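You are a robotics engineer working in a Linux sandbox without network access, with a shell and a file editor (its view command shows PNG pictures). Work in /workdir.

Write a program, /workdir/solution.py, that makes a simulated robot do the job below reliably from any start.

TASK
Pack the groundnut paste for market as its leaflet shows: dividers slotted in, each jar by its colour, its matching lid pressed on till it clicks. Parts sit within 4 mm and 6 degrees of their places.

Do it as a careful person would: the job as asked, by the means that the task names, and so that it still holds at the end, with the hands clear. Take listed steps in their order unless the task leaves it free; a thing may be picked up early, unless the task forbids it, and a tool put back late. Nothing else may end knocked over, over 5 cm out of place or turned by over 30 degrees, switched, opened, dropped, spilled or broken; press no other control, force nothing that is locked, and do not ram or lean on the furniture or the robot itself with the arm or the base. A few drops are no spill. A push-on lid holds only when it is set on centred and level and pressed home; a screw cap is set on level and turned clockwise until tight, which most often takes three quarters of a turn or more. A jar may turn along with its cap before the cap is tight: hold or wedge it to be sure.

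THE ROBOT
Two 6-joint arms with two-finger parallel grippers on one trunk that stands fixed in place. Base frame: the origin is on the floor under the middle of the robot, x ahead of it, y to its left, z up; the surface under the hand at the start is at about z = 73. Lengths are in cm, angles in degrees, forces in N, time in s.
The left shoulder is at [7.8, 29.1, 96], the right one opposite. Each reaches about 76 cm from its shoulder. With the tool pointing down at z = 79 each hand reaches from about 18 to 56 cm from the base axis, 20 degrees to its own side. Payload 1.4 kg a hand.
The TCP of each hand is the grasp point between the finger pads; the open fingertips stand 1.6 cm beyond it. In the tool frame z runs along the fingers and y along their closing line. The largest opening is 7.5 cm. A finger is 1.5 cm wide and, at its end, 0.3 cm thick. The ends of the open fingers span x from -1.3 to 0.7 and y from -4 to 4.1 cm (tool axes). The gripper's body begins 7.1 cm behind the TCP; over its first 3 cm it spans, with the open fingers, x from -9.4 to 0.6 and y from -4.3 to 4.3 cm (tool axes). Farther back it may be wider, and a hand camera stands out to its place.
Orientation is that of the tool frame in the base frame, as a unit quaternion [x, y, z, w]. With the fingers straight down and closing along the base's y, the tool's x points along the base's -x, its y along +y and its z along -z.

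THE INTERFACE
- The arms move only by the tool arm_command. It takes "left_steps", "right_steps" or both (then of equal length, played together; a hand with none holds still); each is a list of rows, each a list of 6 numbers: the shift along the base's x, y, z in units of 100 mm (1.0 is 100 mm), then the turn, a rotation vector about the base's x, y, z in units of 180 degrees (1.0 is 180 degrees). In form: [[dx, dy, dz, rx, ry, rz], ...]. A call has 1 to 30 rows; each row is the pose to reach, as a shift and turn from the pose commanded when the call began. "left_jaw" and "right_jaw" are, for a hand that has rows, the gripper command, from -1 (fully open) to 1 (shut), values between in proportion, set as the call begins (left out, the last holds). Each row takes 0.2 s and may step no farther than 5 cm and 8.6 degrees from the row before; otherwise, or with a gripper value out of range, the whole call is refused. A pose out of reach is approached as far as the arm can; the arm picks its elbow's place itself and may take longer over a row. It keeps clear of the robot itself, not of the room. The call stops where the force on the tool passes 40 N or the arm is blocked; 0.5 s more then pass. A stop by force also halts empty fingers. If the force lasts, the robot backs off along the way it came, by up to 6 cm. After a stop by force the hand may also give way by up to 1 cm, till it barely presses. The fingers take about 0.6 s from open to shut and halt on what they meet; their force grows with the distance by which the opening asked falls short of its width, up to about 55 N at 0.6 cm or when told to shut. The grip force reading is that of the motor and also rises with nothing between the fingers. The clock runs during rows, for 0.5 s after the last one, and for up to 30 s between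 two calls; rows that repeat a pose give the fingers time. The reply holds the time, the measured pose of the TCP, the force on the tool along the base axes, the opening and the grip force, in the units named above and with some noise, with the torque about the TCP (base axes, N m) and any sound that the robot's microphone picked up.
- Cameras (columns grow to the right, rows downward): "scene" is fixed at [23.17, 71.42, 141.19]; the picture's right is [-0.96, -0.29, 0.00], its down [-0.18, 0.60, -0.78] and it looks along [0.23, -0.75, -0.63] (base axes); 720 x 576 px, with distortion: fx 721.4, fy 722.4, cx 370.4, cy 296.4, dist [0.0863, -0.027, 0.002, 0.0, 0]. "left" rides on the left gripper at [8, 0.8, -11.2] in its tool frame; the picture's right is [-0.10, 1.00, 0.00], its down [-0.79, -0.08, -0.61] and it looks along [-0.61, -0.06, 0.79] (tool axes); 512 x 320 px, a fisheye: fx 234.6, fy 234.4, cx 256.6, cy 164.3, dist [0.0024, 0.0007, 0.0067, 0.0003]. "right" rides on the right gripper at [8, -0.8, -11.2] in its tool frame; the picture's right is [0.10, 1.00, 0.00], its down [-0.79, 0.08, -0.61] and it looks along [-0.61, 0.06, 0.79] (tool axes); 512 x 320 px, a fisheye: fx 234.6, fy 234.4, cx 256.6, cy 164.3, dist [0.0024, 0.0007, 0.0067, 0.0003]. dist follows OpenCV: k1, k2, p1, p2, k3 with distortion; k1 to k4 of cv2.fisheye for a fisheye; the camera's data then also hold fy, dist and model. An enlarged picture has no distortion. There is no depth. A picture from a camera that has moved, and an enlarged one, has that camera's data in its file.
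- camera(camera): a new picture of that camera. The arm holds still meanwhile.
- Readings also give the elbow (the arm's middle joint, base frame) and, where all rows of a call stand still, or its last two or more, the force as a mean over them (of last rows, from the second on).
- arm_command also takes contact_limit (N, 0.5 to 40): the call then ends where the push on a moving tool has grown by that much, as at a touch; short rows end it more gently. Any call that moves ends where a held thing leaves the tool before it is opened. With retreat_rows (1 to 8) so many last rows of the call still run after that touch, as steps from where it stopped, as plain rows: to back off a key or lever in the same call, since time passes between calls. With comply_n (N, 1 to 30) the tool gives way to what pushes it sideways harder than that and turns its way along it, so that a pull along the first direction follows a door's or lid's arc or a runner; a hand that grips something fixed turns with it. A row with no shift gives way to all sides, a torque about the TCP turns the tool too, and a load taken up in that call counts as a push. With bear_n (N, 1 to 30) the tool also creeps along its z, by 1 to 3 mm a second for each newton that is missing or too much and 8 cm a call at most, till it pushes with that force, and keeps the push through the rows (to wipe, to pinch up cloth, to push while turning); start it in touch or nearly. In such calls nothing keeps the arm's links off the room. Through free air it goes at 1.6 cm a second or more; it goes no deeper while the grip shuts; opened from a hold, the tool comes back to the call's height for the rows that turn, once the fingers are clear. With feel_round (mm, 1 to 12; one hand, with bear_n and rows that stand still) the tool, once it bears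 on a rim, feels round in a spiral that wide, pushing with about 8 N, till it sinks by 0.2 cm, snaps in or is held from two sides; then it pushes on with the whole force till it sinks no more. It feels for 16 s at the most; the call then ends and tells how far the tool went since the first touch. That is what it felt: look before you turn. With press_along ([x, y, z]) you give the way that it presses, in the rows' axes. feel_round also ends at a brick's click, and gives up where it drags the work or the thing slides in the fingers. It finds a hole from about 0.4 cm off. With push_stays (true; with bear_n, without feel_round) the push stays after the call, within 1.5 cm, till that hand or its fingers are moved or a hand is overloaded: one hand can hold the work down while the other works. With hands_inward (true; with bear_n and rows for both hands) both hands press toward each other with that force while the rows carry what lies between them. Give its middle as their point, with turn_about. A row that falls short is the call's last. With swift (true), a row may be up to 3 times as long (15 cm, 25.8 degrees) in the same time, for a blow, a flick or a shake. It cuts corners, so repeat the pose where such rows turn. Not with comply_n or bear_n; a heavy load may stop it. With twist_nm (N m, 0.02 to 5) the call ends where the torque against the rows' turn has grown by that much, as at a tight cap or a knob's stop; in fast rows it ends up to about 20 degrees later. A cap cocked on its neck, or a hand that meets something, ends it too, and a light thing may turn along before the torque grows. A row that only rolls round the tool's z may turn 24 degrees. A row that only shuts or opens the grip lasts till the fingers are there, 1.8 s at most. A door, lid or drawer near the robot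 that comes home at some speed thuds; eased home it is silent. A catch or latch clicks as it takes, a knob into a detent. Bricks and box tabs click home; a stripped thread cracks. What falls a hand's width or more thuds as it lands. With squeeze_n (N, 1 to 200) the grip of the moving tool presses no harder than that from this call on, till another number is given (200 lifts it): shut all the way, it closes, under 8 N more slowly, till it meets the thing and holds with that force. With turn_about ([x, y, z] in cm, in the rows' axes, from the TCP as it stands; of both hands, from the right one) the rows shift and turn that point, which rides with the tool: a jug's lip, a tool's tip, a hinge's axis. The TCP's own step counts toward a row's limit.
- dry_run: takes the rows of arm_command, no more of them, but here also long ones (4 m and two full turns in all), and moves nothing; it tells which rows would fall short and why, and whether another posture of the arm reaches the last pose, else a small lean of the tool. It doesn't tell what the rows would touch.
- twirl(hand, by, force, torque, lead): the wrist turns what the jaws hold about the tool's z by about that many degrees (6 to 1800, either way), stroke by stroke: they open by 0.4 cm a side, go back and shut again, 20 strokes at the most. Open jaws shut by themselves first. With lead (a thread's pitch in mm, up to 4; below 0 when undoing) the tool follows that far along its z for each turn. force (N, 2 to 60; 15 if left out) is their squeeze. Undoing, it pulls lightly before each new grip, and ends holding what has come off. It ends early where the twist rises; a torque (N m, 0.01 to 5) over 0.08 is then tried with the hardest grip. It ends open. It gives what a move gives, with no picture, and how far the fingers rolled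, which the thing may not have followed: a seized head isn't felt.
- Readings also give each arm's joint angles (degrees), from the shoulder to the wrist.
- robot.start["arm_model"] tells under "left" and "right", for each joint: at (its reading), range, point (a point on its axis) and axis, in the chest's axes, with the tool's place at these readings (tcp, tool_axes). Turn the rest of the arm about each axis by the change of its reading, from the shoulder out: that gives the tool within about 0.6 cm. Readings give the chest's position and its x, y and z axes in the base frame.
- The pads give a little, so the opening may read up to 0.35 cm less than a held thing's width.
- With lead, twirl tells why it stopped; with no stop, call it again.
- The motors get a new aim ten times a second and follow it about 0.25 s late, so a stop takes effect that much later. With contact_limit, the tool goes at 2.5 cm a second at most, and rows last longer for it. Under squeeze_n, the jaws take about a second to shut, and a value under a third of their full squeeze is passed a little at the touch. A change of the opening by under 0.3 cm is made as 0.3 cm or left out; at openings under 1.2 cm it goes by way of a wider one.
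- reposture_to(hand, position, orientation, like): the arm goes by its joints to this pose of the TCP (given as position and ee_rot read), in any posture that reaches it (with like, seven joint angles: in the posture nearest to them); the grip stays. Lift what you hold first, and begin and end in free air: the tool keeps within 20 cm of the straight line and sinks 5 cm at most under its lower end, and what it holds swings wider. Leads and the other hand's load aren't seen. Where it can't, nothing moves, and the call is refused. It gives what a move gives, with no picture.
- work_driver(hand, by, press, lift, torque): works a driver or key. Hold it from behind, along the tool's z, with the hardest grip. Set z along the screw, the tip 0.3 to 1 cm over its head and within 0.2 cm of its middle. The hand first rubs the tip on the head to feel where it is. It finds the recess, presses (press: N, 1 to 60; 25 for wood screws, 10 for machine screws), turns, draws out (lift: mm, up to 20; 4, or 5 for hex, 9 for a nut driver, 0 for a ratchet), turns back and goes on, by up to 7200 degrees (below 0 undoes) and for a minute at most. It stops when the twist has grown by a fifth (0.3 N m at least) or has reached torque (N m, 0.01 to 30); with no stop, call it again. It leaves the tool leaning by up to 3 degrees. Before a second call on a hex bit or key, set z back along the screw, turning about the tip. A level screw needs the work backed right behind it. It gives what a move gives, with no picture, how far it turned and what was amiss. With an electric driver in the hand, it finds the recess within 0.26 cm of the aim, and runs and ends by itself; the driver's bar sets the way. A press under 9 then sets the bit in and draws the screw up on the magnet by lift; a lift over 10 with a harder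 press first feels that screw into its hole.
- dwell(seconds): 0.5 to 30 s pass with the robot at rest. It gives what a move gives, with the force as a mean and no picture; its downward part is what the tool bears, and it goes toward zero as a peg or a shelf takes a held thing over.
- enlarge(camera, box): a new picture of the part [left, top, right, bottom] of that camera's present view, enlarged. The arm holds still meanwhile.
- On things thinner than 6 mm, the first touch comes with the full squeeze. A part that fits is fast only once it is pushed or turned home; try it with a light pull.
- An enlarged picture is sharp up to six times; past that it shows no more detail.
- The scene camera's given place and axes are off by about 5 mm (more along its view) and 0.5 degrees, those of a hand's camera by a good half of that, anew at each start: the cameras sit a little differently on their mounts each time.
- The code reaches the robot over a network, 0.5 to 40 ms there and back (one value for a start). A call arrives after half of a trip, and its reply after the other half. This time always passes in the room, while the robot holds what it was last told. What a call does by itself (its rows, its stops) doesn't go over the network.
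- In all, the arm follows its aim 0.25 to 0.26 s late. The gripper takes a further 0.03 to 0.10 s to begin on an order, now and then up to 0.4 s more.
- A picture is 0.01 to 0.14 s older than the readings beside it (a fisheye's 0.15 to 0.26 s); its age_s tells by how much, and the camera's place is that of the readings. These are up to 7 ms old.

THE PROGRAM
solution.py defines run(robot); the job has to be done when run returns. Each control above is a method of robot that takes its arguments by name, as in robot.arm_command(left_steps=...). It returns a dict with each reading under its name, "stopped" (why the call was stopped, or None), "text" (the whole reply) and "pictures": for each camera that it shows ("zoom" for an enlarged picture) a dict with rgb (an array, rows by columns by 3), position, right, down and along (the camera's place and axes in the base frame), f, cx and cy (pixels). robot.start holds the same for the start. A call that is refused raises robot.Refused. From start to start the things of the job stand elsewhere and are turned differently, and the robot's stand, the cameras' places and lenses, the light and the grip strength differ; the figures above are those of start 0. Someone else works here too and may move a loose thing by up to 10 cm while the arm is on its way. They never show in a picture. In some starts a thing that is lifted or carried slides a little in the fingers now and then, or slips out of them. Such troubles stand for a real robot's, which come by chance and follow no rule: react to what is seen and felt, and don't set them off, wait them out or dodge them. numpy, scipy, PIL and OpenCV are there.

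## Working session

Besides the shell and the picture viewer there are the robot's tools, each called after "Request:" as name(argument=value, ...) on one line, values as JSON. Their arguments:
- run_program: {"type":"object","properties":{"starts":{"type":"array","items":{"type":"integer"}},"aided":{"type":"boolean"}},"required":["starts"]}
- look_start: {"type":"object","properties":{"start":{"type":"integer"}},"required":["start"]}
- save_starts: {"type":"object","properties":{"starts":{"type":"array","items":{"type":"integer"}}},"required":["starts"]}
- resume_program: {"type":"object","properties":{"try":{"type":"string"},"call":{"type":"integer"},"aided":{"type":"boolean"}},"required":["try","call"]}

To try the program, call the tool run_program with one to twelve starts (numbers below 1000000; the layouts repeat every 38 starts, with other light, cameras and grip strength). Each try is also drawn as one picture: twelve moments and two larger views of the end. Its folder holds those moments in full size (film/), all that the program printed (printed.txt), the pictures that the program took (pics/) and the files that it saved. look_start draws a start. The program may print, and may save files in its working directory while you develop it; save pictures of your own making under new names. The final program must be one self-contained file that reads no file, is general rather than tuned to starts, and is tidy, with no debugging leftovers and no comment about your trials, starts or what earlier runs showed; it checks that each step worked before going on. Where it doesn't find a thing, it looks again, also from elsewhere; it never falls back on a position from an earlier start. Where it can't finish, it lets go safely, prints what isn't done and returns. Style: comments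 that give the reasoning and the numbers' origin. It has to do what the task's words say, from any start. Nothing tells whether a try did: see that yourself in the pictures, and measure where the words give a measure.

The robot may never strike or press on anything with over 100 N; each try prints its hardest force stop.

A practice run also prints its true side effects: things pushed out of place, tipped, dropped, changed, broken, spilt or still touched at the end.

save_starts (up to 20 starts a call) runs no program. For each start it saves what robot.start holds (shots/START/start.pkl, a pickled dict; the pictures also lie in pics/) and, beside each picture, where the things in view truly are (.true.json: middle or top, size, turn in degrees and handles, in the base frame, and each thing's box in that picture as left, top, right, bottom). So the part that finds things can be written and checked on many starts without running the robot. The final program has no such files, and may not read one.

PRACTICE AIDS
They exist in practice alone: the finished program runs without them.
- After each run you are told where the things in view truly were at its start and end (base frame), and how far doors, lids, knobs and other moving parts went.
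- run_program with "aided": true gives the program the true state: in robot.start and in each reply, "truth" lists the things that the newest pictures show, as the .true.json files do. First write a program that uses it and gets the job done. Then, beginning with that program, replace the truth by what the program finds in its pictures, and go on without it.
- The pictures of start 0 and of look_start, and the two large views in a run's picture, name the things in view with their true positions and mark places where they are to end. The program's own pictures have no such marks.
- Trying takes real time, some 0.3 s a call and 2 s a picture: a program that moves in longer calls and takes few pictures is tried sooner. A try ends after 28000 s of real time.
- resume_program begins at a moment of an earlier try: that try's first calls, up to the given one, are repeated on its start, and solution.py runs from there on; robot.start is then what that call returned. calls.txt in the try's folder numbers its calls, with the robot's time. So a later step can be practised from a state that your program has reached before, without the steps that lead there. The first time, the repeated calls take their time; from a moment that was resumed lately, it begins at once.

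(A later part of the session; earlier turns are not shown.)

```bash
cd /workdir/dev; cat src/40_arm.py src/50_world.py
```

```text
# ---------------------------------------------------------------------------
# An arm. Its joints are: swing, shoulder, elbow, wrist pitch, wrist side, roll.
# The lengths and ranges are those of robot.start["arm_model"].
# ---------------------------------------------------------------------------

UPPER_ARM, FOREARM, WRIST, STRAIGHT = 26.4, 25.22, 7.4, 13.76
TOOL_FROM_WRIST = np.array([4.4, 0.0, 16.63])
DOWN = np.diag([-1.0, 1.0, -1.0])
# The ranges less some room for the dither; the elbow stays well short of straight.
LOWEST = np.array([-120.0, -60.0, 29.0, -85.0, -80.0, -115.0])
HIGHEST = np.array([120.0, 110.0, 165.0, 85.0, 80.0, 115.0])
# Friction holds each joint until its command is about this far off. The signs
# make the joints' swings cancel at the tool, so that dithered rows stay short.
DEAD_BAND = np.array([0.55, 2.2, -1.6, -1.3, -1.1, 0.8])
# The joints are springs; these rates (N m per degree) make the read force match the one asked for.
STIFFNESS = np.radians([80.0, 80.0, 80.0, 10.0, 10.0, 10.0])
FULL_OPENING = 7.5
# The part of a hand's picture that shows the fingers, what they hold and what lies round it.
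AT_THE_FINGERS = [106, 0, 406, 260]


def shoulder(side):
    return np.array([6.0, 30.0 * side, 96.0])


def forward(side, q):
    a, b, c = np.cumsum(q[1:4])
    out = 2.0 + UPPER_ARM * sin(a) + FOREARM * sin(b - STRAIGHT) + WRIST * sin(c)
    up = UPPER_ARM * cos(a) + FOREARM * cos(b - STRAIGHT) + WRIST * cos(c)
    R = turn(2, q[0]) @ turn(1, c - 180) @ turn(0, q[4]) @ turn(2, q[5]) @ DOWN
    return pose(shoulder(side) + out * toward(q[0]) + up * UP + R @ TOOL_FROM_WRIST, R)


def inverse(side, T, elbow=STRAIGHT):
    """The joints for a tool pose. Where the elbow would have to be straighter than given, the tool falls short."""
    wrist = T[:3, 3] - T[:3, :3] @ TOOL_FROM_WRIST - shoulder(side)
    swing = bearing(wrist)
    M = turn(2, -swing) @ T[:3, :3] @ DOWN
    pitch = 180 + bearing((M[2, 2], M[0, 2]))
    out, up = norm(wrist[:2]) - 2.0 - WRIST * sin(pitch), wrist[2] - WRIST * cos(pitch)
    bend = np.degrees(np.arccos(np.clip(
        (out ** 2 + up ** 2 - UPPER_ARM ** 2 - FOREARM ** 2) / (2 * UPPER_ARM * FOREARM), -1, cos(elbow - STRAIGHT))))
    a = bearing((up, out)) - bearing((UPPER_ARM + FOREARM * cos(bend), FOREARM * sin(bend)))
    b = bend + STRAIGHT
    return np.array([swing, a, b, pitch - a - b, -np.degrees(np.arcsin(M[1, 2])), bearing((M[1, 1], M[1, 0]))])


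def limbs(side, T):
    """Points along an arm whose tool is at T: from the shoulder by elbow and wrist to the tool, and back to the camera."""
    swing, lift = inverse(side, T)[:2]
    chain = [shoulder(side), shoulder(side) + UPPER_ARM * (sin(lift) * toward(swing) + cos(lift) * UP),
             *apply(T, [-TOOL_FROM_WRIST, (0, 0, 0), (8, 0, -11.2)])]
    return np.vstack([np.linspace(a, b, 6) for a, b in zip(chain, chain[1:])])


def attitude(heading, tilt):
    """Tool axes with a level closing line, the fingers leaning from straight down toward the heading."""
    return turn(2, heading) @ turn(1, -tilt) @ DOWN


class Trouble(Exception):
    """A step did not go as planned; the text says what was seen or felt."""


class Stopped(Trouble):
    """The robot has ended a move early."""


class Lost(Trouble):
    def __init__(self, thing, text=None):
        super().__init__(text or f"the {thing} is not where it was")
        self.thing = thing


class Arm:
    """Takes and gives true poses: `offsets` holds how far the joints lie from their readings."""

    def __init__(self, robot, name):
        self.robot, self.name, self.side = robot, name, 1 if name == "left" else -1
        self.offsets = np.zeros(6)
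        self.snaps = 0
        self.take(robot.start)
        # Where the joints would come to rest without friction; all rows count from here.
        self.rest, self.unsure = self.joints, 20.0
        self.given_mount = self.mount = inv(self.tool) @ View(robot.start["pictures"][name]).T
        # What it holds, that thing's pose in the tool's frame, and the hold that was planned for it.
        self.held, self.grip, self.hold = None, None, None
        self.views = []     # the latest pictures of a held divider, in the tool's frame

    def take(self, reply):
        R = Rotation.from_quat(reply[self.name + "_ee_rot"]).as_matrix()
        self.joints = inverse(self.side, pose(reply[self.name + "_position"], R))
        self.opening = reply[self.name + "_opening"]
        self.snaps += any("heard" in line and ("snap" in line or "click" in line) for line in reply["text"].splitlines())
        self.reply = reply

    @property
    def tool(self):
        return forward(self.side, self.joints + self.offsets)

    @property
    def aim(self):
        return forward(self.side, self.rest + self.offsets)

    def solve(self, T):
        """The joint readings that come nearest to a pose."""
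        return np.clip(inverse(self.side, T, LOWEST[2] + self.offsets[2]) - self.offsets, LOWEST, HIGHEST)

    def slack(self, T):
        """Degrees left to the nearest joint limit; below zero out of reach."""
        q = inverse(self.side, T) - self.offsets
        return min((q - LOWEST).min(), (HIGHEST - q).min())

    def look(self, wide=False):
        """A picture of the hand's camera, whole or enlarged, with the best known pose of that camera."""
        # The picture is older than its readings, so the elbow must have stopped ringing.
        for _ in range(4):
            before = self.tool
            self.play([self.rest])
            if gap(before, self.tool)[0] < 0.05:
                break
        if wide:
            view = View(self.robot.camera(camera=self.name)["pictures"][self.name])
        else:
            view = View(self.robot.enlarge(camera=self.name, box=AT_THE_FINGERS)["pictures"]["zoom"])
        self.joints = view.joints = inverse(self.side, view.T @ inv(self.given_mount))
        self.place(view)
        return view

    def place(self, view):
        """Brings a view and the held thing in line with what is now known of the arm's errors."""
        tool = forward(self.side, view.joints + self.offsets)
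        view.T, view.hand = tool @ self.mount, hand_mask(tool, self.opening)
        if self.held:
            self.held.T = self.tool @ self.grip

    def find_mount(self, views):
        """The camera sits up to 1 cm off its given mount; its pictures of the open fingers tell how."""
        for view in views:
            view.T, view.hand = self.given_mount, [(np.eye(4), PALM_MASK)]
        fingers = [(pose((0, s * self.opening / 2, 0)), FINGERS[s]) for s in (-1, 1)]
        columns = np.kron(np.eye(2), self.given_mount[:3, :3]) @ spread(0.3, [0.3, 0.3, 0.5])
        fit, _ = best_fit(views, fingers, [], self.given_mount[:3, 3], [columns, 1.5 * columns, 2 * columns], 0.52)
        note("fingers", fit)
        if fit.score < 0.35:
            raise Trouble(f"the {self.name} camera does not show its fingers")
        self.mount = inv(fit.motion) @ self.given_mount

    def play(self, path, opening=None, **options):
        """Runs rows through these joint readings, in as many calls as it takes."""
        if opening is not None:
            options[self.name + "_jaw"] = float(1 - 2 * opening / FULL_OPENING)
        # A row may step 5 cm and 8.6 degrees at most; longer steps are split.
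        chain, path = [self.rest] + list(path), []
        for a, b in zip(chain, chain[1:]):
            shift, angle = gap(forward(self.side, a), forward(self.side, b))
            path += list(np.linspace(a, b, int(max(shift / 4.5, angle / 7.8)) + 2)[1:])
        for first in range(0, len(path), 30):
            part, base = path[first:first + 30], forward(self.side, self.rest)
            options[self.name + "_steps"] = [
                [*((T[:3, 3] - base[:3, 3]) / 10).tolist(), *(rotvec(T[:3, :3] @ base[:3, :3].T) / 180).tolist()]
                for T in (forward(self.side, q) for q in part)]
            try:
                self.take(self.robot.arm_command(**options))
            except self.robot.Refused as refusal:
                raise Trouble(f"a move was refused: {refusal}") from refusal
            if self.reply[self.name + "_joint angles"][3] < STRAIGHT + 3:
                self.unlock()
                raise Trouble(f"the {self.name} elbow locked straight")
            # A row that would meet the robot's own body ends the call too, which does no harm near its goal.
            if self.reply["stopped"] or "out of reach" in self.reply["text"]:
                self.rest, self.unsure = self.joints, 20.0
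                if self.reply["stopped"] or gap(self.tool, forward(self.side, path[-1] + self.offsets))[0] > 1:
                    raise Stopped(f"the {self.name} arm was stopped: {self.reply['stopped'] or 'out of reach'}")
                return
            self.rest = part[-1]

    def unlock(self):
        """Rows can't bend an elbow back that has passed through straight; a move by the joints can."""
        T = forward(self.side, inverse(self.side, raised(forward(self.side, self.joints), 6), LOWEST[2] + 10))
        like = list(self.reply[self.name + "_joint angles"])
        like[3] = LOWEST[2] + 10
        with contextlib.suppress(self.robot.Refused):
            self.take(self.robot.reposture_to(
                hand=self.name, position=T[:3, 3].tolist(), orientation=Rotation.from_matrix(T[:3, :3]).as_quat().tolist(),
                like=like))
        self.rest, self.unsure = self.joints, 20.0

    def rows(self, poses, pace):
        """Joint readings along a chain of poses, `pace` cm or 2.5 times as many degrees apart."""
        chain = [self.aim] + list(poses)
        spans = [max(d, a / 2.5) for d, a in map(gap, chain, chain[1:])]
        marks = np.r_[0, np.cumsum(spans) + 1e-6 * np.arange(1, len(chain))]
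        path = []
        for mark in np.linspace(0, marks[-1], int(np.ceil(marks[-1] / pace)) + 1)[1:]:
            i = min(np.searchsorted(marks, mark), len(spans))
            T = between(chain[i - 1], chain[i], (mark - marks[i - 1]) / (marks[i] - marks[i - 1]))
            path.append(self.solve(T))
        return path

    def glide(self, poses, pace=2.5, **options):
        """A plain move, which friction leaves up to 1 cm off."""
        path = self.rows(poses, pace)
        self.play(path + path[-1:], **options)
        self.unsure += 0.7

    def ease(self, goal, pace=0.4, fade=18, free=True, **options):
        """A move that ends within about 1.5 mm sideways and 3 mm in height.

        The commands swing across each joint's dead band, which cancels the friction
        while the joints themselves swing far less, and the swing fades out at the end.
        In free air the arm's resting place then also shows how much it sags.
        """
        shift, angle = gap(self.aim, goal)
        path = self.rows([goal], max(pace, shift / 26, angle / 65))
        moving, fading = [(q, 1.0) for q in path], [(path[-1], size) for size in np.linspace(1.0, 0.3, fade)]
        for part in [moving + fading] if len(path) + fade < 30 else [moving, fading]:
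            self.play([q + DEAD_BAND * size * (-1) ** (i // 2) for i, (q, size) in enumerate(part)] + path[-1:], **options)
        if free:
            # A running mean, as the scatter of one move is as large as the sag.
            gain = self.unsure / (self.unsure + 1)
            self.rest, self.unsure = self.rest + gain * (self.joints - self.rest), gain + 0.05

    def bear(self, steps, point, swing=1.0):
        """Dithered rows through (tool pose, downward force in N) at a point of the tool's frame.

        Merely aiming lower would make the soft arm slide outward on what it meets.
        Here each joint's spring is wound by just its share of a vertical force.
        """
        path = []
        for T, force in steps:
            q = self.solve(T)
            z = [apply(forward(self.side, q + self.offsets + 0.01 * e), point)[2] / 100 for e in np.eye(7, 6)]
            path.append(q + np.subtract(z[6], z[:6]) / np.radians(0.01) * force / STIFFNESS)
        self.play([q + DEAD_BAND * swing * (-1) ** (i // 2) for i, q in enumerate(path)] + path[-1:])

    def jaws(self, opening, rows=3, **options):
        self.play([self.rest] * rows, opening, **options)


# ---------------------------------------------------------------------------
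# The map of the bench, and the arms' errors
# ---------------------------------------------------------------------------

# The leaflet's steps: what goes in, and its seats in the crate's frame.
STEPS = [("long", None, [flat(0, 0, FLOOR)]), ("short", None, [flat(x, 0, FLOOR, 90) for x in (-CROSS_X, CROSS_X)])] + [
    (kind, colour, [flat(x, y, z) for x in (-CELL_X, 0, CELL_X)])
    for kind, z in (("jar", FLOOR), ("lid", FLOOR + LID_SEAT)) for colour, y in (("red", CELL_Y), ("yellow", -CELL_Y))]


class Thing:
    def __init__(self, kind, T, colour=None, carrier=None):
        self.colour = colour
        self.become(kind, T)
        self.home = T               # where it stood at first
        self.carrier = carrier      # the rack or the crate that it stands in
        self.seat = None            # the place in the crate's frame that it has been packed into
        self.missing = False        # whether it has to be sought again
        self.fixes = 0              # how often it has been taken up again to be centred

    def become(self, kind, T):
        self.kind, self.T, self.solids, self.hull = kind, T, SHAPES[kind](self.colour), HULLS[kind]
        self.height = max(solid.corners[:, 2].max() for solid in self.hull)

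    def __str__(self):
        names = {"long": "long divider", "short": "short divider", "capped": "jar with its lid", "fallen": "jar on its side"}
        return f"{self.colour or ''} {names.get(self.kind, self.kind)}".strip()


def upright(T):
    """The nearest pose that stands on the table."""
    return flat(*T[:2, 3], TABLE, yaw_of(T))


class Bench:
    """Knows where things are, and learns the arms' errors from every sight of the crate.

    A Kalman filter holds the joint offsets of both arms and the crate's x, y and yaw.
    """

    def __init__(self, robot):
        self.robot = robot
        self.arms = [Arm(robot, "left"), Arm(robot, "right")]
        self.state = np.zeros(15)
        self.cov = np.diag(np.square([1.0, 1.5, 1.5, 3.0, 2.0, 3.5] * 2 + [0.0] * 3))
        for i, arm in enumerate(self.arms):
            arm.offsets = self.state[6 * i:6 * i + 6]
        self.crate, self.things = None, []
        self.zone = np.zeros((0, 2))    # where the job's things stood at first
        self.failures = []              # the tool poses of grasps that went wrong

    def all(self, kind, colour=None):
        return [thing for thing in self.things if thing.kind == kind and colour in (None, thing.colour)]

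    def loose(self, kind, colour=None):
        return [thing for thing in self.all(kind, colour) if thing.seat is None]

    def packed(self):
        return [thing for thing in self.things if thing.seat is not None and thing.carrier]

    def open_seats(self, kind, seats):
        taken = [thing.seat for thing in self.packed() if thing.kind == kind]
        taken += [thing.seat @ pose(LID_SEAT * UP) for thing in self.all("capped") if kind == "lid"]
        return [seat for seat in seats if all(gap(seat, other)[0] > 1 for other in taken)]

    def family(self, thing):
        """A thing and all that stands in it."""
        return [thing] + [other for other in self.things if other.carrier is thing]

    def bodies(self, *but):
        return [(thing.T, thing.solids) for thing in self.things if thing not in but] + [(np.eye(4), [SLAB_MASK])]

    def move(self, thing, T):
        motion = T @ inv(thing.T)
        for member in self.family(thing):
            member.T = motion @ member.T

    @contextlib.contextmanager
    def imagine(self, thing, T):
        """Has a thing stand elsewhere on the map for a while."""
        before = thing.T
        self.move(thing, T)
        try:
            yield
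        finally:
            self.move(thing, before)

    @contextlib.contextmanager
    def only(self, things):
        """Has the map hold just these things for a while."""
        before, self.things = self.things, things
        try:
            yield
        finally:
            self.things = before

    def put_crate(self, T):
        self.move(self.crate, T)
        self.state[12:] = T[0, 3], T[1, 3], yaw_of(T)

    def loosen_crate(self, shift, angle):
        """The crate may have moved by so much."""
        self.cov[12:, 12:] += np.diag(np.square([shift, shift, angle]))

    def sight_crate(self, view, arm):
        """Fits the crate, updates the filter and the view, and leaves the crate as this view shows it."""
        arm.place(view)
        self.move(self.crate, flat(*self.state[12:14], TABLE, self.state[14]))
        pivot, first, q = self.crate.T[:3, 3] + RIM * UP, 6 * self.arms.index(arm), view.joints + arm.offsets
        # The twist by which each number of the state would move the crate in the view.
        H = np.zeros((6, 15))
        H[[3, 4, 2], [12, 13, 14]] = 1
        for j, e in enumerate(np.eye(6)):
            M = forward(arm.side, q + 0.01 * e) @ inv(forward(arm.side, q))
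            H[:, first + j] = -np.r_[rotvec(M[:3, :3]), apply(M, pivot) - pivot] / 0.01
        # Three cases: the joints' usual play, which no offset explains; more play; a crate that has moved.
        covs, roots = [], []
        for play, shift, angle in ((0.15, 0.05, 0.1), (0.45, 0.2, 0.5), (0.2, 2.0, 6.0)):
            covs.append(self.cov + np.diag(np.square([0.0] * 12 + [shift, shift, angle])))
            roots.append(np.linalg.cholesky(H @ covs[-1] @ H.T + np.diag(np.square([2.5 * play] * 3 + [play] * 3))))
        # Jars hide most of the walls from a low camera, but not the dividers, which sit to within 1 mm.
        frame = [self.crate] + [thing for thing in self.packed() if thing.kind not in ROUND]
        fit, case = best_fit([view], [(thing.T, thing.solids) for thing in frame], self.bodies(*frame), pivot, roots, 0.62)
        note(f"crate{case}", fit)
        # Shifted by a whole cell the crate still scores up to 0.6, so a big change needs a clear fit.
        if fit.score < (0.43, 0.52, 0.62)[case] or fit.count < 25:
            raise Lost(self.crate)
        seen = inv(view.T) @ fit.motion @ self.crate.T
        gain = covs[case] @ H.T @ inv(roots[case]).T
        self.state += gain @ fit.z
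        self.cov = covs[case] - gain @ (np.eye(6) - fit.cov) @ gain.T
        # The offsets change a little with posture and load.
        self.cov[first:first + 6, first:first + 6] += np.eye(6) * 0.05 ** 2
        arm.place(view)
        self.move(self.crate, view.T @ seen)

    def sight(self, views, thing, shift, lean=0.4, lift=0.15):
        """Finds a standing thing again that is known to within about `shift`."""
        family, yaw = self.family(thing), 0 if thing.kind in ROUND else 3
        spreads = [spread([lean, lean, yaw * size], [size, size, lift + size / 5]) for size in (shift, 2 * shift + 0.2)]
        fit, wide = best_fit(views, [(member.T, member.solids) for member in family], self.bodies(*family),
                          thing.T[:3, 3] + UP, spreads, 0.62)
        note(str(thing), fit)
        # A jar's brown edges hardly show on the table, and in the crate half of them lie in the dark.
        least = 0.2 if thing.seat is not None else 0.3 if thing.kind in ("jar", "fallen") else 0.45
        # A wide search may settle on a neighbour, so it has to do better.
        if fit.score < least + 0.12 * wide * (shift > 0.5) or fit.count < 12:
            raise Lost(thing)
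        self.move(thing, fit.motion @ thing.T)

    def sight_held(self, view, arm):
        """Follows how the held thing sits in the fingers. Gives how well this view shows it there."""
        if arm.held.kind in ROUND:
            return fit_grip(arm, [view.carried(arm.tool, self.bodies(arm.held))], (0.08, 0.5))
        # A divider is seen edge on, and edges behind it can pass for its ends. So only small
        # changes are sought, and they have to show before three backgrounds.
        arm.views = arm.views[-2:] + [view.carried(arm.tool, [])]
        fit_grip(arm, arm.views, (0.08,))
        return grip_fit(arm, arm.views[-1:], 0.08).score


def grip_fit(arm, views, slide):
    """Fits the held thing to views in the tool's frame.

    It can slide along the pads and turn about the pinch; the pads keep it from leaning toward either of them.
    """
    thing, across, up = arm.held, np.array([0.0, 1.0, 0.0]), arm.grip[:3, 2]
    # A divider may be lighter or darker than what lies behind it, so its colour is left open.
    solids, swing = (thing.solids, 0) if thing.kind in ROUND else (divider_shape(LENGTH[thing.kind], "table"), 0.2)
    axes = np.kron(np.eye(2), np.c_[np.cross(across, up), across, up])
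    return Fit(views, [(arm.grip, solids)], [], np.array(PINCH), axes @ spread([0, 0.2 + 10 * slide, swing], [slide, 0.06, slide]))


def fit_grip(arm, views, slides):
    """Takes over the narrowest of these fits, unless a wider one is clearly better. Gives its score."""
    fits = [grip_fit(arm, views, slide) for slide in slides]
    fit = max(fits, key=lambda fit: fit.score - 0.04 * fits.index(fit))
    note("held " + str(arm.held), fit, fits)
    arm.grip = fit.motion @ arm.grip
    arm.held.T = arm.tool @ arm.grip
    return fit.score
```

```bash
cd /workdir/dev; cat src/60_plan.py src/70_survey.py
```

```text
# ---------------------------------------------------------------------------
# Choosing grasps
# ---------------------------------------------------------------------------

# Per kind: the height of the fingertips over its foot, its width there, and the
# openings to take it and to let it go in the crate.
TIP, WIDTH, TAKE, LEAVE = ({kind: numbers[i] for kind, numbers in {
    "long": (1.6, BOARD, 3.6, 1.8),
    "short": (1.6, BOARD, 3.6, 1.8),
    "jar": (3.9, 2 * JAR_R, FULL_OPENING, 6.1),
    "fallen": (1.4, 2 * JAR_R, FULL_OPENING, FULL_OPENING),
    "lid": (0.45, 2 * LID_R, FULL_OPENING, 6.2),
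    "capped": (LID_SEAT + 0.45, 2 * LID_R, 6.6, 6.2),
    "wall": (2.4, WALL + LINER, 3.0, 2.2),
}.items()} for i in range(4))
# Where along a divider it may be taken; a short one has the long one under its middle.
ALONG = {"long": (0.0, -5.0, -7.0), "short": (-2.6,)}
# A lean adds reach, but lowers the camera behind the fingers toward the table.
TILTS = (-3, 5, 12, 19, 26, 32, 37, 41, 45, 49, 53, 57, 61, 65)
RELAY_COST = 1.4


def hand_points(opening):
    """Balls that cover a hand, in tool axes: centres and radii. The first 72 are the fingers."""
    levels = np.array([(1.55, -0.4, 0.25), (0.6, -1.3, 0.45), (-0.35, -2.2, 0.6), (-1.3, -3.1, 0.8),
                       (-3.3, -5.6, 1.6), (-5.3, -8.0, 2.4)])
    balls = [(x, s * (opening / 2 + y), z, 0.1 if z > -2 else 0.4) for s in (-1, 1) for z, back, thick in levels
             for x in (0.65, (0.65 + back) / 2, back) for y in (0, thick)]
    half = max(3.7, opening / 2 + 2.0)
    balls += [(x, y, z, 0.6) for x in (0.9, -4.2, -9.4) for y in np.linspace(-half, half, 5) for z in (-6.4, -10)]
    balls += [(4, 0, -11.5, 1.2), (8.2, -0.8, -11.5, 2.0), (8.2, 0.8, -11.5, 2.0), (-4.4, 0, -15, 4.0)]
    return np.array(balls)[:, :3], np.array(balls)[:, 3]


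def fingertip(R):
    """The lowest point of shut fingers whose axes are R, in those axes."""
    points = hand_points(0)[0][:72]
    heights = points @ R[2]
    return points[heights < heights.min() + 0.01].mean(0)


def distance(points, things):
    """How far each point lies from the nearest of the things."""
    gaps = np.full(len(points), np.inf)
    for thing in things:
        local = apply(inv(thing.T), points)
        for solid in thing.hull:
            gaps = np.minimum(gaps, solid.distance(local))
    return gaps


def room(points, radii, things):
    """The least gap between these balls and the things, the table, the robot's slab or its shoulders."""
    slab = (points[:, ::2] - (SLAB_X, SLAB_Z)).max(1)
    shoulders = norm(abs(points[:, :2]) - shoulder(1)[:2], axis=1) - SHOULDER_R
    return (np.minimum.reduce([distance(points, things), points[:, 2] - TABLE, slab, shoulders]) - radii).min()


def trespass(bench, points, radii, y):
    """How far these balls stand out sideways beyond where the job's things are, and a thing at y.

    The neighbours' things, which the map lacks, stand as little as 4.5 cm beyond the outermost.
    """
    sides = np.r_[bench.zone[:, 1], y]
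    return max(0, (points[:, 1] + radii).max() - sides.max() - 4, sides.min() - 4 - (points[:, 1] - radii).min())


def blind(arm, tool, T):
    """Whether the slab hides a thing at T from the camera of a hand at this pose."""
    eye = (tool @ arm.mount)[:3, 3]
    return SLAB_MASK.hit(eye, unit(T[None, :3, 3] + UP - eye))[0][0] < np.inf


class Hold:
    """How a hand has a thing at one place. A carry keeps the arm, the lean and the place along a divider."""

    def __init__(self, kind, key, heading):
        self.kind, self.key, self.heading, self.cost = kind, key, heading, np.inf
        self.arm, self.tilt, self.along = key

    def tool(self, T):
        """The tool's pose for the thing standing at T."""
        heading = self.heading
        if self.kind not in ROUND:
            heading += (yaw_of(T) - heading + 90) % 180 - 90
        # A lying jar is pinched under its shoulder, and `along` shifts the fingers across it.
        if self.kind == "fallen":
            R = attitude(heading, self.tilt)
            return pose(apply(T, (1.1, self.along, JAR_R - 0.3)) - R @ PINCH, R)
        # The pinch lies 0.8 cm beyond the TCP, and the fingertips' corner is their lowest point.
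        spot = apply(T, UP * TIP[self.kind]) + UP * (1.55 * cos(self.tilt) + 0.65 * sin(abs(self.tilt)))
        return pose(spot + toward(heading) * (self.along - 0.8 * sin(self.tilt)), attitude(heading, self.tilt))


def best_holds(bench, thing, T, opening, keys=None):
    """For each arm, lean and place along the thing, the cheapest hold of it at T."""
    points, radii = hand_points(opening)
    # A thing may have been seen a few millimetres too low.
    T = raised(T, max(0, TABLE - T[2, 3]))
    others = [other for other in bench.things if other is not thing and norm(other.T[:2, 3] - T[:2, 3]) < 45]
    itself, best = Thing(thing.kind, T, thing.colour), {}
    for key in itertools.product(bench.arms, TILTS, ALONG.get(thing.kind, (0.0,))) if keys is None else keys:
        arm, tilt, along = key
        outward = bearing(T[:3, 3] - shoulder(arm.side))
        headings = outward + np.arange(-90, 91, 10) if thing.kind in ROUND else yaw_of(T) + np.array([0, 180])
        if thing.kind == "fallen":
            # The fingers have to lean toward its bottom.
            headings = [headings[int(tilt > 0)]]
        ranked = []
        for heading in headings:
            hold = Hold(thing.kind, key, heading)
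            tool = hold.tool(T)
            slack = min(arm.slack(tool), arm.slack(raised(tool, 7)))
            if slack > 0:
                # From a lean of 28 degrees on, the camera looks too flat to judge distance well.
                strain = (abs(tilt - 15) / 25 + max(0, tilt - 28) / 10 + abs(wrap(heading - outward)) / 120
                          + max(0, 15 - slack) / 6)
                ranked.append((strain + abs(along) / 15, hold, tool))
        for strain, hold, tool in sorted(ranked, key=lambda entry: entry[0]):
            if key in best and strain >= best[key].cost:
                break
            placed = apply(tool, points)
            free = min(room(placed[:72], radii[:72], others) + 0.3, room(placed[72:], radii[72:], others + [itself]))
            failed = sum(norm(apply(other, points) - placed, axis=1).max() < 5 for other in bench.failures)
            hold.cost = (strain + 3 * max(0, 0.6 - free) + 0.6 * trespass(bench, placed, radii, T[1, 3])
                         + 1.5 * (blind(arm, tool, T) + failed))
            if free > 0.1 and (key not in best or hold.cost < best[key].cost):
                best[key] = hold
    return best


def easiest(holds):
    return min(holds.values(), key=lambda hold: hold.cost)


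def cheapest(takes, leaves):
    """The best carry between two places, as (cost, hold to take, hold to leave)."""
    pairs = [(takes[key].cost + leaves[key].cost, takes[key], leaves[key]) for key in takes if key in leaves]
    return min(pairs, key=lambda pair: pair[0], default=(np.inf, None, None))


def free_spots(bench, thing):
    """Places among the job's things with room to set a jar or lid down, the handiest for both arms first."""
    points, fence = GROUND[::4, ::4].reshape(-1, 3), ConvexHull(bench.zone).equations
    points = points[((points[:, :2] @ fence[:, :2].T + fence[:, 2]).max(1) < 0)
                    & (distance(points + UP, [other for other in bench.things if other is not thing]) > JAR_R + 2.2)]
    while len(points):
        spot = points[norm(points[:, :2] - (42, 0), axis=1).argmin()]
        points = points[norm(points - spot, axis=1) > 5]
        yield flat(*spot)


def relay(bench, thing, takes, leaves=None):
    """The best spot on the table at which to change the hold: (cost, hold to take, hold to leave, spot).

    With no seat to go on to, the spot has to suit a time when the crate is full.
    """
    ways = [(np.inf, None, None, None)]
    with bench.only(bench.things + ([] if leaves else [Thing("load", bench.crate.T)])):
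        for spot in itertools.islice(free_spots(bench, thing), 14):
            halfway = best_holds(bench, thing, spot, FULL_OPENING)
            cost, first, second = cheapest(takes, halfway)
            if first:
                # Setting down on the bare table needs little care.
                cost -= 0.7 * second.cost
                ways.append((cost + (cheapest(halfway, leaves)[0] if leaves else easiest(halfway).cost), first, second, spot))
            if sum(way[0] < np.inf for way in ways) == 4:
                break
    return min(ways, key=lambda way: way[0])


def route(bench, thing, takes, leaves):
    """The best next carry toward a seat: (hold to take, hold to leave, spot on the table or None for the seat)."""
    cost, first, second = cheapest(takes, leaves)
    if thing.kind in ROUND and leaves and cost > easiest(takes).cost + easiest(leaves).cost + RELAY_COST + 0.5:
        detour, *way = relay(bench, thing, takes, leaves)
        if detour + RELAY_COST < cost:
            return way
    if not first:
        raise Trouble(f"no hold of the {thing} reaches its place")
    return first, second, None


# ---------------------------------------------------------------------------
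# Getting about, and surveying the bench
# ---------------------------------------------------------------------------

# A lidded jar in the crate stands 7.5 cm high, and a plain move may sag by 1 cm.
CRUISE = TABLE + 9.2
# Things of the neighbouring benches stand up to 21 cm high.
ALOFT = TABLE + 28
# High places to look from, each for either arm: how far before the crate, how far
# from it toward the arm's own side, and the lean.
LOOKOUTS = ((24, 12, -8), (4, 16, 8), (13, 3, 0))
MORE_LOOKOUTS = ((14, 24, 0), (24, 0, -15), (0, 5, 15))
COLOURS = ("red", "yellow")


def lowest(arm, tool):
    """The height of the lowest point of a hand and its load; over the robot's slab the hand counts as lower."""
    points, radii = hand_points(arm.opening)
    x, _, z = apply(tool, points).T - radii
    low = (z - (x < SLAB_X + 1) * (SLAB_Z + 1 - CRUISE)).min()
    if arm.held:
        low = min(low, apply(tool @ arm.grip, arm.held.hull[0].corners)[:, 2].min())
    return low


def travel(arm, goal, **options):
    """Up, over everything in a straight line, and down to the goal."""
    start, poses = arm.aim, []
    joints = inverse(arm.side, start), inverse(arm.side, goal)
    for t in np.linspace(0, 1, 13):
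        # The wrist turns as its joints would, so it never passes their limits.
        R = forward(arm.side, joints[0] + t * (joints[1] - joints[0]))[:3, :3]
        T = pose(between(start, goal, t)[:3, 3], R)
        # Between a high and a low place, most of the way is gone high.
        T[2, 3] = min(start[2, 3] + 4 * t * max(0, goal[2, 3] - start[2, 3]),
                      max(start[2, 3], goal[2, 3]), goal[2, 3] + 4 * (1 - t) * max(0, start[2, 3] - goal[2, 3]))
        poses.append(raised(T, max(0, CRUISE - lowest(arm, T))))
    arm.glide(poses + [goal], **options)


def within_reach(arm, goal):
    """A pose to look from, drawn back toward the shoulder as far as the arm needs."""
    while arm.slack(goal) < 6 and norm((goal[:3, 3] - shoulder(arm.side))[:2]) > 35:
        goal = shifted(goal, unit((shoulder(arm.side) - goal[:3, 3]) * [1, 1, 0]))
    return goal


def park(arm):
    """To the side and high, out of the other arm's way and mostly out of the scene camera's."""
    goal = pose((26, 38 * arm.side, ALOFT), DOWN)
    if gap(arm.aim, goal)[0] > 3:
        travel(arm, goal)


def call_up(bench, arm):
    """Only one arm works at a time."""
    for other in bench.arms:
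        if other is not arm:
            park(other)


def lookouts(bench, arms, spots):
    """Views of the bench from one high place after another."""
    for arm, (x, y, tilt) in itertools.product(arms, spots):
        call_up(bench, arm)
        middle = bench.crate.T[:3, 3] if bench.crate else (50, 0)
        travel(arm, within_reach(arm, pose((max(21, middle[0] - x), middle[1] + y * arm.side, ALOFT), attitude(0, tilt))))
        yield Overview(arm.look(wide=True))


def search_views(bench, first):
    """Ever more views for a search: from this arm, the other, further places, and the scene camera."""
    arms = sorted(bench.arms, key=lambda arm: arm is not first)
    yield from lookouts(bench, arms, LOOKOUTS)
    yield from lookouts(bench, arms, MORE_LOOKOUTS)
    park(arms[1])
    yield Overview(View(bench.robot.camera(camera="scene")["pictures"]["scene"]))


def spot_crate(bench, overviews):
    """Finds the crate by pictures whose camera may yet be some degrees off."""
    crate, best = bench.crate or Thing("crate", flat(0, 0, TABLE)), (0.55, None)
    packed = bench.family(crate)[1:]
    for overview in overviews:
        for _, T in overview.propose([crate])[:2]:
            inside = [(T @ inv(crate.T) @ thing.T, thing.solids) for thing in packed]
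            fit = Fit([overview.view], [(T, CRATE)] + inside, [], T[:3, 3] + RIM * UP, spread([2.0, 2.0, 3.0], 1.5))
            note("spot crate", fit)
            if fit.count > 100 and fit.score > best[0]:
                best = fit.score, fit.motion @ T
        if best[0] > 0.66:
            break
    if best[1] is None:
        raise Trouble("the crate is not to be seen")
    if not bench.crate:
        bench.crate = crate
        bench.things.append(crate)
    bench.put_crate(upright(best[1]))
    bench.loosen_crate(2.5, 4.0)


def overhead(bench, arm, thing, swing=0, tilt=10):
    """A picture from so close above a thing that the crate would just fit in."""
    call_up(bench, arm)
    middle = upright(thing.T)[:3, 3]
    heading = bearing(middle - shoulder(arm.side)) + swing
    goal = within_reach(arm, pose(middle + 15 * UP - (4 + tilt / 3) * toward(heading), attitude(heading, tilt)))
    travel(arm, goal)
    arm.ease(goal, fade=10)
    return arm.look()


def nearest_arm(bench, thing):
    """The arm to look at a thing with; a hand that holds something can't let the other one by."""
    return min(bench.arms, key=lambda arm: (not arm.held, norm(thing.T[:3, 3] - shoulder(arm.side))))


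def crate_views(bench):
    """Three views into the crate, each placed by the crate as it shows there."""
    arm, views, seen = nearest_arm(bench, bench.crate), [], []
    for swing in (-50, 0, 50):
        views.append(overhead(bench, arm, bench.crate, swing, 0))
        bench.sight_crate(views[-1], arm)
        seen.append(bench.crate.T)
    return [view.carried(T @ inv(bench.crate.T), []) for view, T in zip(views, seen)]


def inspect(bench):
    """Measures how each jar stands in the crate."""
    views = crate_views(bench)
    for thing in bench.packed():
        if thing.kind == "jar":
            bench.sight(views, thing, 0.2, lean=0.3, lift=0.05)
        elif thing.kind == "capped":
            # Only the lid's rim is sharp enough for this, and its height is known.
            place = bench.crate.T @ thing.seat
            fit = Fit(views, [(place, thing.solids[-1:])], bench.bodies(thing) + [(place, thing.solids[:-1])],
                      place[:3, 3], spread(0, [0.25, 0.25, 0.02]))
            note("lid of " + str(thing), fit)
            if fit.score < 0.2:
                raise Lost(thing)
            thing.T = fit.motion @ place
    note("inspect", bench)


def calibrate(bench, arm):
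    """Looks at the crate from three sides, which tells the arm's joint offsets and its camera's mount."""
    for _ in range(3):
        views = [overhead(bench, arm, bench.crate, swing, tilt) for swing, tilt in ((0, 10), (-50, 25), (50, 5))]
        arm.find_mount(views)
        try:
            for view in views:
                bench.sight_crate(view, arm)
            note("calibrated", arm, bench)
            return
        except Lost:
            spot_crate(bench, search_views(bench, arm))
    raise Lost(bench.crate)


def rack_load(rack):
    """The three dividers as they stand in a full rack."""
    return [Thing(kind, rack.T @ flat(0, y, RACK_FLOOR), carrier=rack)
            for kind, y in (("long", RACK_PITCH), ("short", 0), ("short", -RACK_PITCH))]


def sightings(bench, overview, family):
    """Where a view shows the first of these things, with the others in it: (evidence, pose)."""
    thing, found = family[0], []
    for likeness, T in overview.propose(family):
        foot = T[:3, 3] + 1.5 * UP
        sight_line = foot + np.outer(np.arange(12), unit(overview.view.T[:3, 3] - foot))
        if thing.kind == "leaflet":
            return [(likeness, T)]
        # What seems to stand in or behind another thing is its label, or a drawing on the leaflet.
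        if distance(sight_line, bench.things).min() > 0.5:
            fit = Fit([overview.view], [(T @ inv(thing.T) @ member.T, member.solids) for member in family],
                      bench.bodies(), foot, spread([1, 1, 0 if thing.kind in ROUND else 3], 0.6))
            note("find " + str(thing), fit)
            T = upright(fit.motion @ T)
            # Chance likenesses score up to about 0.45, and true ones about 0.7.
            if fit.score > 0.42 and fit.count > 15 and all(gap(T, other)[0] > 4 for _, other in found):
                found.append((likeness * min(1, (fit.score - 0.4) / 0.25), T))
    return found


def locate(bench, family, count, known, more):
    """The `count` best attested places of such things, by all known views and as many more as it takes."""
    def weight(place):
        return sum(evidence ** 2 for evidence, _ in place)

    places, apart = [], 4.5 if family[0].kind in ROUND else 10
    for number, overview in enumerate(itertools.chain(known, more), 1):
        for evidence, T in sightings(bench, overview, family):
            near = [place for place in places if gap(place[0][1], T)[0] < apart]
            if not near:
                places.append([])
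            (near or places[-1:])[0].append((evidence, T))
        for place in places:
            place.sort(key=lambda sighting: -sighting[0])
        places.sort(key=weight, reverse=True)
        note("places", family[0], [(round(weight(p), 2), len(p), p[0][1][:2, 3]) for p in places])
        if number >= len(known) and len(places) >= count and weight(places[count - 1]) > 0.5:
            break
    if len(places) < count:
        raise Trouble(f"a {family[0]} is not to be seen")
    return [place[0][1] for place in places[:count]]


def survey(bench):
    """Makes the map: first the crate, by which the arms are calibrated, then all the rest."""
    right = bench.arms[1]
    at_start = [Overview(View(bench.robot.start["pictures"][name])) for name in ("left", "right", "scene")]
    spot_crate(bench, itertools.chain(at_start, search_views(bench, right)))
    known = []
    for arm in bench.arms[::-1]:
        calibrate(bench, arm)
        known += lookouts(bench, [arm], LOOKOUTS)

    def more(views=lookouts(bench, bench.arms, MORE_LOOKOUTS)):
        for overview in views:
            known.append(overview)
            yield overview

    for kind, colour in [("leaflet", None), ("rack", None)] + list(itertools.product(("jar", "lid"), COLOURS)):
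        model = Thing(kind, flat(0, 0, TABLE), colour)
        family = [model] + (rack_load(model) if kind == "rack" else [])
        for T in locate(bench, family, 3 if kind in ROUND else 1, list(known), more()):
            thing = Thing(kind, T, colour)
            bench.things += [thing] + (rack_load(thing) if kind == "rack" else [])
    bench.crate.home = upright(bench.crate.T)
    bench.zone = np.array([thing.T[:2, 3] for thing in bench.things if thing.kind != "leaflet"])
    note("map", bench)


def find_again(bench, thing):
    """A thing has been moved or dropped. Those like it can't be told from it, so all are sought."""
    arm = nearest_arm(bench, thing)
    if thing is bench.crate:
        spot_crate(bench, search_views(bench, arm))
        bench.sight_crate(overhead(bench, arm, thing), arm)
        return
    if norm(thing.T[:2, 3] - bench.crate.T[:2, 3]) < CRATE_X and thing.carrier in (None, bench.crate):
        with contextlib.suppress(Lost):
            bench.sight(crate_views(bench), thing, 0.6, lean=3, lift=1.5)
            thing.carrier = bench.crate
            return
        thing.carrier = thing.seat = None
    thing = thing.carrier or thing
    sought = bench.loose(thing.kind, thing.colour)
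    families = [bench.family(other) for other in sought]
    with bench.only([other for other in bench.things if not any(other in family for family in families)]):
        views = search_views(bench, arm)
        places = locate(bench, families[0], len(sought), list(itertools.islice(views, len(LOOKOUTS))), views)
    for other, T in zip(sought, places):
        bench.move(other, T)
```

```bash
cd /workdir/dev; cat src/80_skills.py
```

```text
# ---------------------------------------------------------------------------
# Taking and setting down
# ---------------------------------------------------------------------------

# Dividers get the full squeeze in any case; 35 N holds a jar and does not dent a lid.
SQUEEZE, FULL_SQUEEZE = 35, 200
TOP = RIM - FLOOR       # the crate's rim over its floor
NOTCH = 1.6             # a short divider whose notch misses the long one's stands this high
NECK = JAR_H - LID_SEAT  # a lid that misses the jar's neck lies this high


class Jammed(Trouble):
    """The held thing must not be lifted, as the crate would come along."""


def holds(arm, kind):
    """Whether the fingers are shut on such a thing; the pads give by up to 0.35 cm."""
    return abs(arm.opening - WIDTH[kind] + 0.1) < 0.35


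def grip(bench, thing, hold):
    """Brings the fingers round a standing thing, looking again at each stage, and shuts them."""
    arm, over = hold.arm, thing.height - TIP[thing.kind]

    def look(target, shift):
        if blind(arm, arm.tool, thing.T):
            return None
        view = arm.look()
        # What stands in the crate has been measured from above, which a flat view could only spoil.
        if thing.carrier is bench.crate:
            bench.sight_crate(view, arm)
        else:
            bench.sight([view], target, shift)
        return view

    call_up(bench, arm)
    above = raised(hold.tool(thing.T), over + 4)
    # Where the slab would hide it from the hand, it is measured from before the slab's edge.
    if blind(arm, hold.tool(thing.T), thing.T):
        above = shifted(above, (max(0, SLAB_X + 2 - (above @ arm.mount)[0, 3]), 0, max(0, CRUISE - lowest(arm, above))))
    travel(arm, above, opening=TAKE[thing.kind])
    view = look(thing.carrier or thing, 1.0)
    # The map is a centimetre or two off, too much to thread the fingers between things.
    for other in bench.things:
        if view and other is not thing and other.kind in ROUND and not other.carrier and gap(other.T, thing.T)[0] < 14:
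            with contextlib.suppress(Lost):
                bench.sight([view], other, 0.8)
    hold = best_holds(bench, thing, thing.T, TAKE[thing.kind], [hold.key]).get(hold.key)
    if not hold:
        raise Trouble(f"the {thing} needs another hold")
    above = raised(hold.tool(thing.T), over + 4)
    shift, angle = gap(arm.aim, above)
    if shift > 3 or angle > 15:
        travel(arm, above)
    arm.ease(raised(hold.tool(thing.T), over + 0.9), pace=0.8, fade=12)
    look(thing, 0.3)
    for _ in range(3):
        arm.ease(hold.tool(thing.T), free=False)
        # The fingers now hide much of it; should it really be gone, they will close on nothing.
        with contextlib.suppress(Lost):
            look(thing, 0.2)
        miss = hold.tool(thing.T)[:3, 3] - arm.tool[:3, 3]
        note("take miss", miss)
        if norm(miss[:2]) < 0.35 and abs(miss[2]) < 0.35:
            break
        arm.unsure += 0.5
        arm.ease(raised(hold.tool(thing.T), 1.2), fade=12)
    else:
        arm.ease(hold.tool(thing.T), free=False)
    arm.jaws(0, rows=7, squeeze_n=FULL_SQUEEZE if thing.kind in LENGTH else SQUEEZE)
    note("grip", arm.opening)
    if not holds(arm, thing.kind):
        raise Lost(thing, f"the fingers closed to {arm.opening} cm on the {thing}")
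    # The pads centre the thing between them and set it square to themselves.
    found = inv(arm.tool) @ thing.T
    up = unit(found[:3, 2] * [1, 0, 1])
    across = np.array([0.0, 1.0 if found[1, 1] > 0 else -1.0, 0.0])
    arm.held, arm.grip, arm.hold = thing, pose(found[:3, 3] * [1, 0, 1], np.c_[np.cross(across, up), across, up]), hold
    thing.carrier, arm.views = None, []
    arm.unsure += 1


def take(bench, thing, hold):
    arm, slotted = hold.arm, thing.carrier is bench.crate and thing.kind not in ROUND
    grip(bench, thing, hold)
    if slotted:
        draw_out(Setting(bench, arm.hold, inv(bench.crate.T) @ raised(upright(thing.T), FLOOR)))
    else:
        arm.ease(raised(arm.tool, 2.2), fade=8)
    bench.sight_held(arm.look(), arm)


def let_go(arm, opening):
    """Opens the fingers and draws them up clear of the thing."""
    thing = arm.held
    arm.jaws(opening)
    arm.held = None
    arm.ease(raised(arm.tool, thing.height - TIP[thing.kind] + 1.2), pace=0.6, fade=4, free=False)


def tool_for(hold, T):
    """The tool's pose that puts the held thing at T, however it has come to sit in the fingers."""
    held = hold.arm.grip
    turned = T[:3, :3].T @ hold.tool(T)[:3, :3] @ held[:3, :3]
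    if hold.kind in ROUND:
        return T @ pose(R=righting(turned[:, 2]) @ turned) @ inv(held)
    return T @ flat(0, 0, 0, 0 if turned[0, 0] > 0 else 180) @ inv(held)


def misfit(thing, T):
    """Where the two ends of a thing's foot lie from their places, in the frame of its place T."""
    ends = np.outer([-0.5, 0.5], [LENGTH.get(thing.kind, 0), 0, 0])
    found = apply(inv(T) @ thing.T, ends)
    return found[np.argsort(found[:, 0])] - ends


def set_down(bench, hold, spot):
    """Stands the held thing on the table."""
    arm, thing = hold.arm, hold.arm.held
    travel(arm, tool_for(hold, raised(spot, 2.5)))
    bench.sight_held(arm.look(), arm)
    arm.ease(tool_for(hold, raised(spot, 1.0)), fade=12)
    # The table's height is known to about 4 mm, and the soft arm only leans on it.
    arm.ease(tool_for(hold, raised(spot, -0.5)), pace=0.15, fade=6, free=False)
    thing.T, thing.seat = upright(arm.tool @ arm.grip), None
    let_go(arm, TAKE[thing.kind])


class Setting:
    """Steers the held thing to its seat in the crate, or onto the jar under that seat."""

    def __init__(self, bench, hold, seat, jar=None):
        self.bench, self.hold, self.seat, self.jar = bench, hold, seat, jar
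        self.arm, self.thing = hold.arm, hold.arm.held
        self.misses, self.planned = 0, bench.crate.T

    @property
    def place(self):
        if self.jar:
            return pose(apply(self.jar.T, LID_SEAT * UP), self.bench.crate.T[:3, :3])
        return self.bench.crate.T @ self.seat

    @property
    def misfit(self):
        return misfit(self.thing, self.place)

    @property
    def height(self):
        return self.misfit[:, 2].mean()

    def depths(self):
        """Aims for one try after another; the camera judges least well along its line of sight."""
        ahead = toward(self.hold.heading - yaw_of(self.place))[:2]
        return [depth * ahead for depth in (0, -0.2, 0.2, 0, -0.35, 0.35)]

    def tool(self, height, aside=(0, 0)):
        return tool_for(self.hold, self.place @ pose((*aside, height)))

    def look(self, pushed=False):
        arm = self.arm
        if pushed:
            self.bench.loosen_crate(0.15, 0.5)
        view = arm.look()
        if not holds(arm, self.thing.kind):
            raise Lost(self.thing)
        self.bench.sight_crate(view, arm)
        shift, angle = gap(self.planned, self.bench.crate.T)
        if shift > 3 or angle > 10:
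            raise Trouble(f"the crate has moved by {shift:.0f} cm and {angle:.0f} degrees")
        # In the crate, other edges pass for the held thing's; only a lid stays in plain sight.
        if pushed and self.thing.kind != "lid":
            arm.views = []
        else:
            # At a flat lean only the near end of a divider shows, which says nothing of its turn.
            self.bench.sight_held(view, arm, doubt=self.misses > 3 and self.hold.tilt < 35)
        # From lower down the lid hides the jar's mouth.
        if self.jar and self.height > NECK + 2:
            with contextlib.suppress(Lost):
                self.bench.sight([view], self.jar, 0.08, lean=0, lift=0)
        note("   misfit", self.misfit.ravel(), round(tilt_of(inv(self.place) @ self.thing.T), 1))

    def arrive(self, height):
        """The first careful move shows how the arm sags here, so it must end 2 cm clear of everything."""
        travel(self.arm, self.tool(max(height + 1.5, CRUISE - self.place[2, 3])))
        self.look()
        self.arm.unsure += 1
        self.lower(height, pace=0.8, fade=14)

    def hover(self, height, aside=(0, 0), within=0.3):
        for _ in range(4):
            self.lower(height, aside, fade=14)
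            if abs(self.misfit[:, :2] - aside).max() < within:
                return

    def lower(self, height, aside=(0, 0), free=True, **options):
        self.arm.ease(self.tool(height, aside), free=free, **options)
        self.look(pushed=not free)

    def bear(self, steps, swing=1.0):
        """Rows through (height, sideways shift, downward force)."""
        self.arm.bear([(self.tool(height, aside), force) for height, aside, force in steps], self.arm.grip[:3, 3], swing)

    def enter(self, mouth, aside):
        """Comes down on an opening at this height; aiming 1 cm too low makes a push of about 2.5 N."""
        self.hover(mouth + 0.9, aside)
        self.bear([(height, aside, 0) for height in np.r_[np.linspace(mouth + 0.7, mouth - 1, 20), [mouth - 1] * 4]])
        self.look(pushed=True)
        return self.height < mouth - 0.5

    def stir(self, mouth, radius):
        """Feels round for an opening that has been missed."""
        heights = np.linspace(max(self.height, mouth), mouth - 1.2, 8).tolist() + [mouth - 1.2] * 20
        self.bear([(height, radius * sin(180 * i / 27) * toward(40 * i)[:2], 0) for i, height in enumerate(heights)])
        self.look(pushed=True)
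        return self.height < mouth - 0.5

    def finish(self):
        """Lets go, and looks whether the thing has stayed in its seat."""
        thing, crate = self.thing, self.bench.crate
        thing.carrier, thing.seat = crate, self.seat
        let_go(self.arm, LEAVE[thing.kind])
        view = self.arm.look()
        self.bench.sight_crate(view, self.arm)
        with contextlib.suppress(Lost):
            self.bench.sight([view], thing, 0.2, lean=0.5)
        ends = misfit(thing, crate.T @ self.seat)
        note("DONE", thing, ends.ravel(), self.arm.reply["clock"])
        if thing.kind not in ROUND:
            if ends[:, 2].max() > 0.35:
                thing.seat = None
                raise Trouble(f"the {thing} stands {ends[:, 2].max():.1f} cm too high")
            thing.T = crate.T @ self.seat


def draw_out(setting):
    """Lifts a divider off or out of its slots. A jammed one would lift the crate, so it has to follow freely."""
    for height in np.arange(setting.height, TOP + 0.3, 1.2) + 1.2:
        setting.arm.ease(setting.tool(height), pace=0.2, fade=4, free=False)
        if setting.arm.aim[2, 3] - setting.arm.tool[2, 3] > 0.9:
            setting.arm.ease(setting.tool(height - 2), pace=0.2, fade=4, free=False)
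            raise Jammed(f"the {setting.thing} is jammed")


def slot_in(setting):
    """A divider has 1 mm of play, about as much as the arm's scatter, so it may take some tries.

    Sliding it about on the rim would only drag the light crate along: after a miss it is
    lifted, and aimed a little away from where it landed and from the end that stood higher.
    Halfway down, a short one's notch has to meet the long one's.
    """
    setting.arrive(TOP + 2.5)
    aside = np.zeros(2)
    for setting.misses in range(1, 21):
        if not setting.enter(TOP, aside):
            ends = setting.misfit
            aside = 0.6 * aside - 0.25 * ends[:, :2].mean(0) + (np.clip(0.25 * (ends[0, 2] - ends[1, 2]), -0.07, 0.07), 0)
        elif setting.thing.kind == "long" or any(setting.stir(NOTCH, radius) for radius in (0, 0.3, 0.5)):
            break
        draw_out(setting)
        # After some misses it is looked at afresh, in case it has slid in the fingers.
        if setting.misses % 4 == 0:
            setting.arrive(TOP + 2.5)
    else:
        raise Trouble(f"the {setting.thing} does not enter its slots")
    for force in (0.5, 4.0):
        heights = np.r_[np.linspace(setting.height, -0.1, 12), [-0.1] * 6]
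        setting.bear([(height, (0, 0), push) for height, push in zip(heights, np.linspace(0, force, 18))])
        setting.look(pushed=True)
        if setting.height < 0.35:
            break
    setting.bear([(0, (0, 0), push) for push in np.linspace(force, 0.3, 4)])
    setting.finish()


def stand_in(setting):
    """A jar has 3 mm of play each way in its cell."""
    setting.arrive(7.0)
    if not any(setting.enter(TOP, aside) for aside in setting.depths()):
        raise Trouble(f"the {setting.thing} does not enter its cell")
    # Where it has got in, it is free to go on straight down.
    aside = np.clip(setting.misfit[0, :2] / 2, -0.15, 0.15)
    for force in (0, 2):
        setting.bear([(height, aside, force) for height in np.r_[np.linspace(setting.height, -0.3, 20), [-0.3] * 4]])
        setting.look(pushed=True)
        if setting.height < 0.35:
            break
    if setting.height > 0.8:
        raise Trouble(f"the {setting.thing} sticks {setting.height:.1f} cm over its place")
    setting.finish()


def centre(setting):
    """Lifts the held jar a little and stands it down again, until it stands in the middle of its cell."""
    aside = np.zeros(2)
    setting.look(pushed=True)
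    for attempt in range(4):
        if norm(setting.misfit[0, :2]) < 0.15:
            break
        if attempt:
            aside = np.clip(aside - 0.5 * setting.misfit[0, :2], -0.25, 0.25)
        setting.arm.ease(setting.tool(0.9, aside), fade=8, free=False)
        setting.lower(-0.2, aside, fade=12, free=False)
    setting.finish()


def press_home(bench, hold, lid):
    """Presses ever harder until the lid snaps, with shut fingertips on its middle; between the pads it would slide and cock."""
    arm, snaps, R = hold.arm, hold.arm.snaps, hold.tool(lid.T)[:3, :3]
    tip = fingertip(R)
    tool = pose(apply(lid.T, LID_H * UP) - R @ tip, R)
    arm.jaws(0, rows=5, squeeze_n=20)
    for force in (20, 27, 33, 39):
        arm.ease(raised(tool, 0.8), fade=12)
        # Each press rises and falls within one call, or it would count as blocked.
        with contextlib.suppress(Stopped):
            arm.bear([(raised(tool, height), 0) for height in (0.5, 0.2, 0)]
                     + [(tool, force * share) for share in np.interp(range(25), (0, 10, 14, 23), (0, 1, 1, 0))], tip, swing=0.6)
        note("press", force, arm.reply[arm.name + "_wrist_force"], (arm.tool - tool)[:3, 3])
        if arm.snaps > snaps:
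            break
    arm.ease(raised(tool, 3), fade=4, free=False)
    arm.jaws(FULL_OPENING)


def cap(setting):
    """Sets the lid on and presses it home; from then on jar and lid are one thing."""
    bench, arm, jar, lid, snaps = setting.bench, setting.arm, setting.jar, setting.thing, setting.arm.snaps
    try:
        for aside in setting.depths():
            setting.arrive(NECK + 3.0)
            if setting.enter(NECK, aside) or setting.stir(NECK, 0.6):
                break
            arm.ease(setting.tool(NECK + 1.5), fade=4, free=False)
        else:
            raise Trouble(f"the {lid} does not go on its jar")
        lid.carrier = bench.crate
        let_go(arm, LEAVE["lid"])
        if arm.snaps == snaps:
            view = arm.look()
            bench.sight_crate(view, arm)
            # Where a lid hardly shows against its jar's label, it is taken to lie where it was let go.
            with contextlib.suppress(Lost):
                bench.sight([view], lid, 0.2, lean=1.5)
            note("lid", misfit(lid, setting.place)[0], tilt_of(lid.T))
            press_home(bench, setting.hold, lid)
    finally:
        if arm.snaps > snaps:
            capped = Thing("capped", jar.T, jar.colour, bench.crate)
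            capped.seat = jar.seat
            bench.things = [thing for thing in bench.things if thing not in (jar, lid)] + [capped]
    if arm.snaps == snaps:
        raise Lost(lid, f"the {lid} does not snap")
    bench.loosen_crate(0.3, 1.0)
    bench.sight_crate(arm.look(), arm)
    note("DONE", lid, arm.reply["clock"])
```

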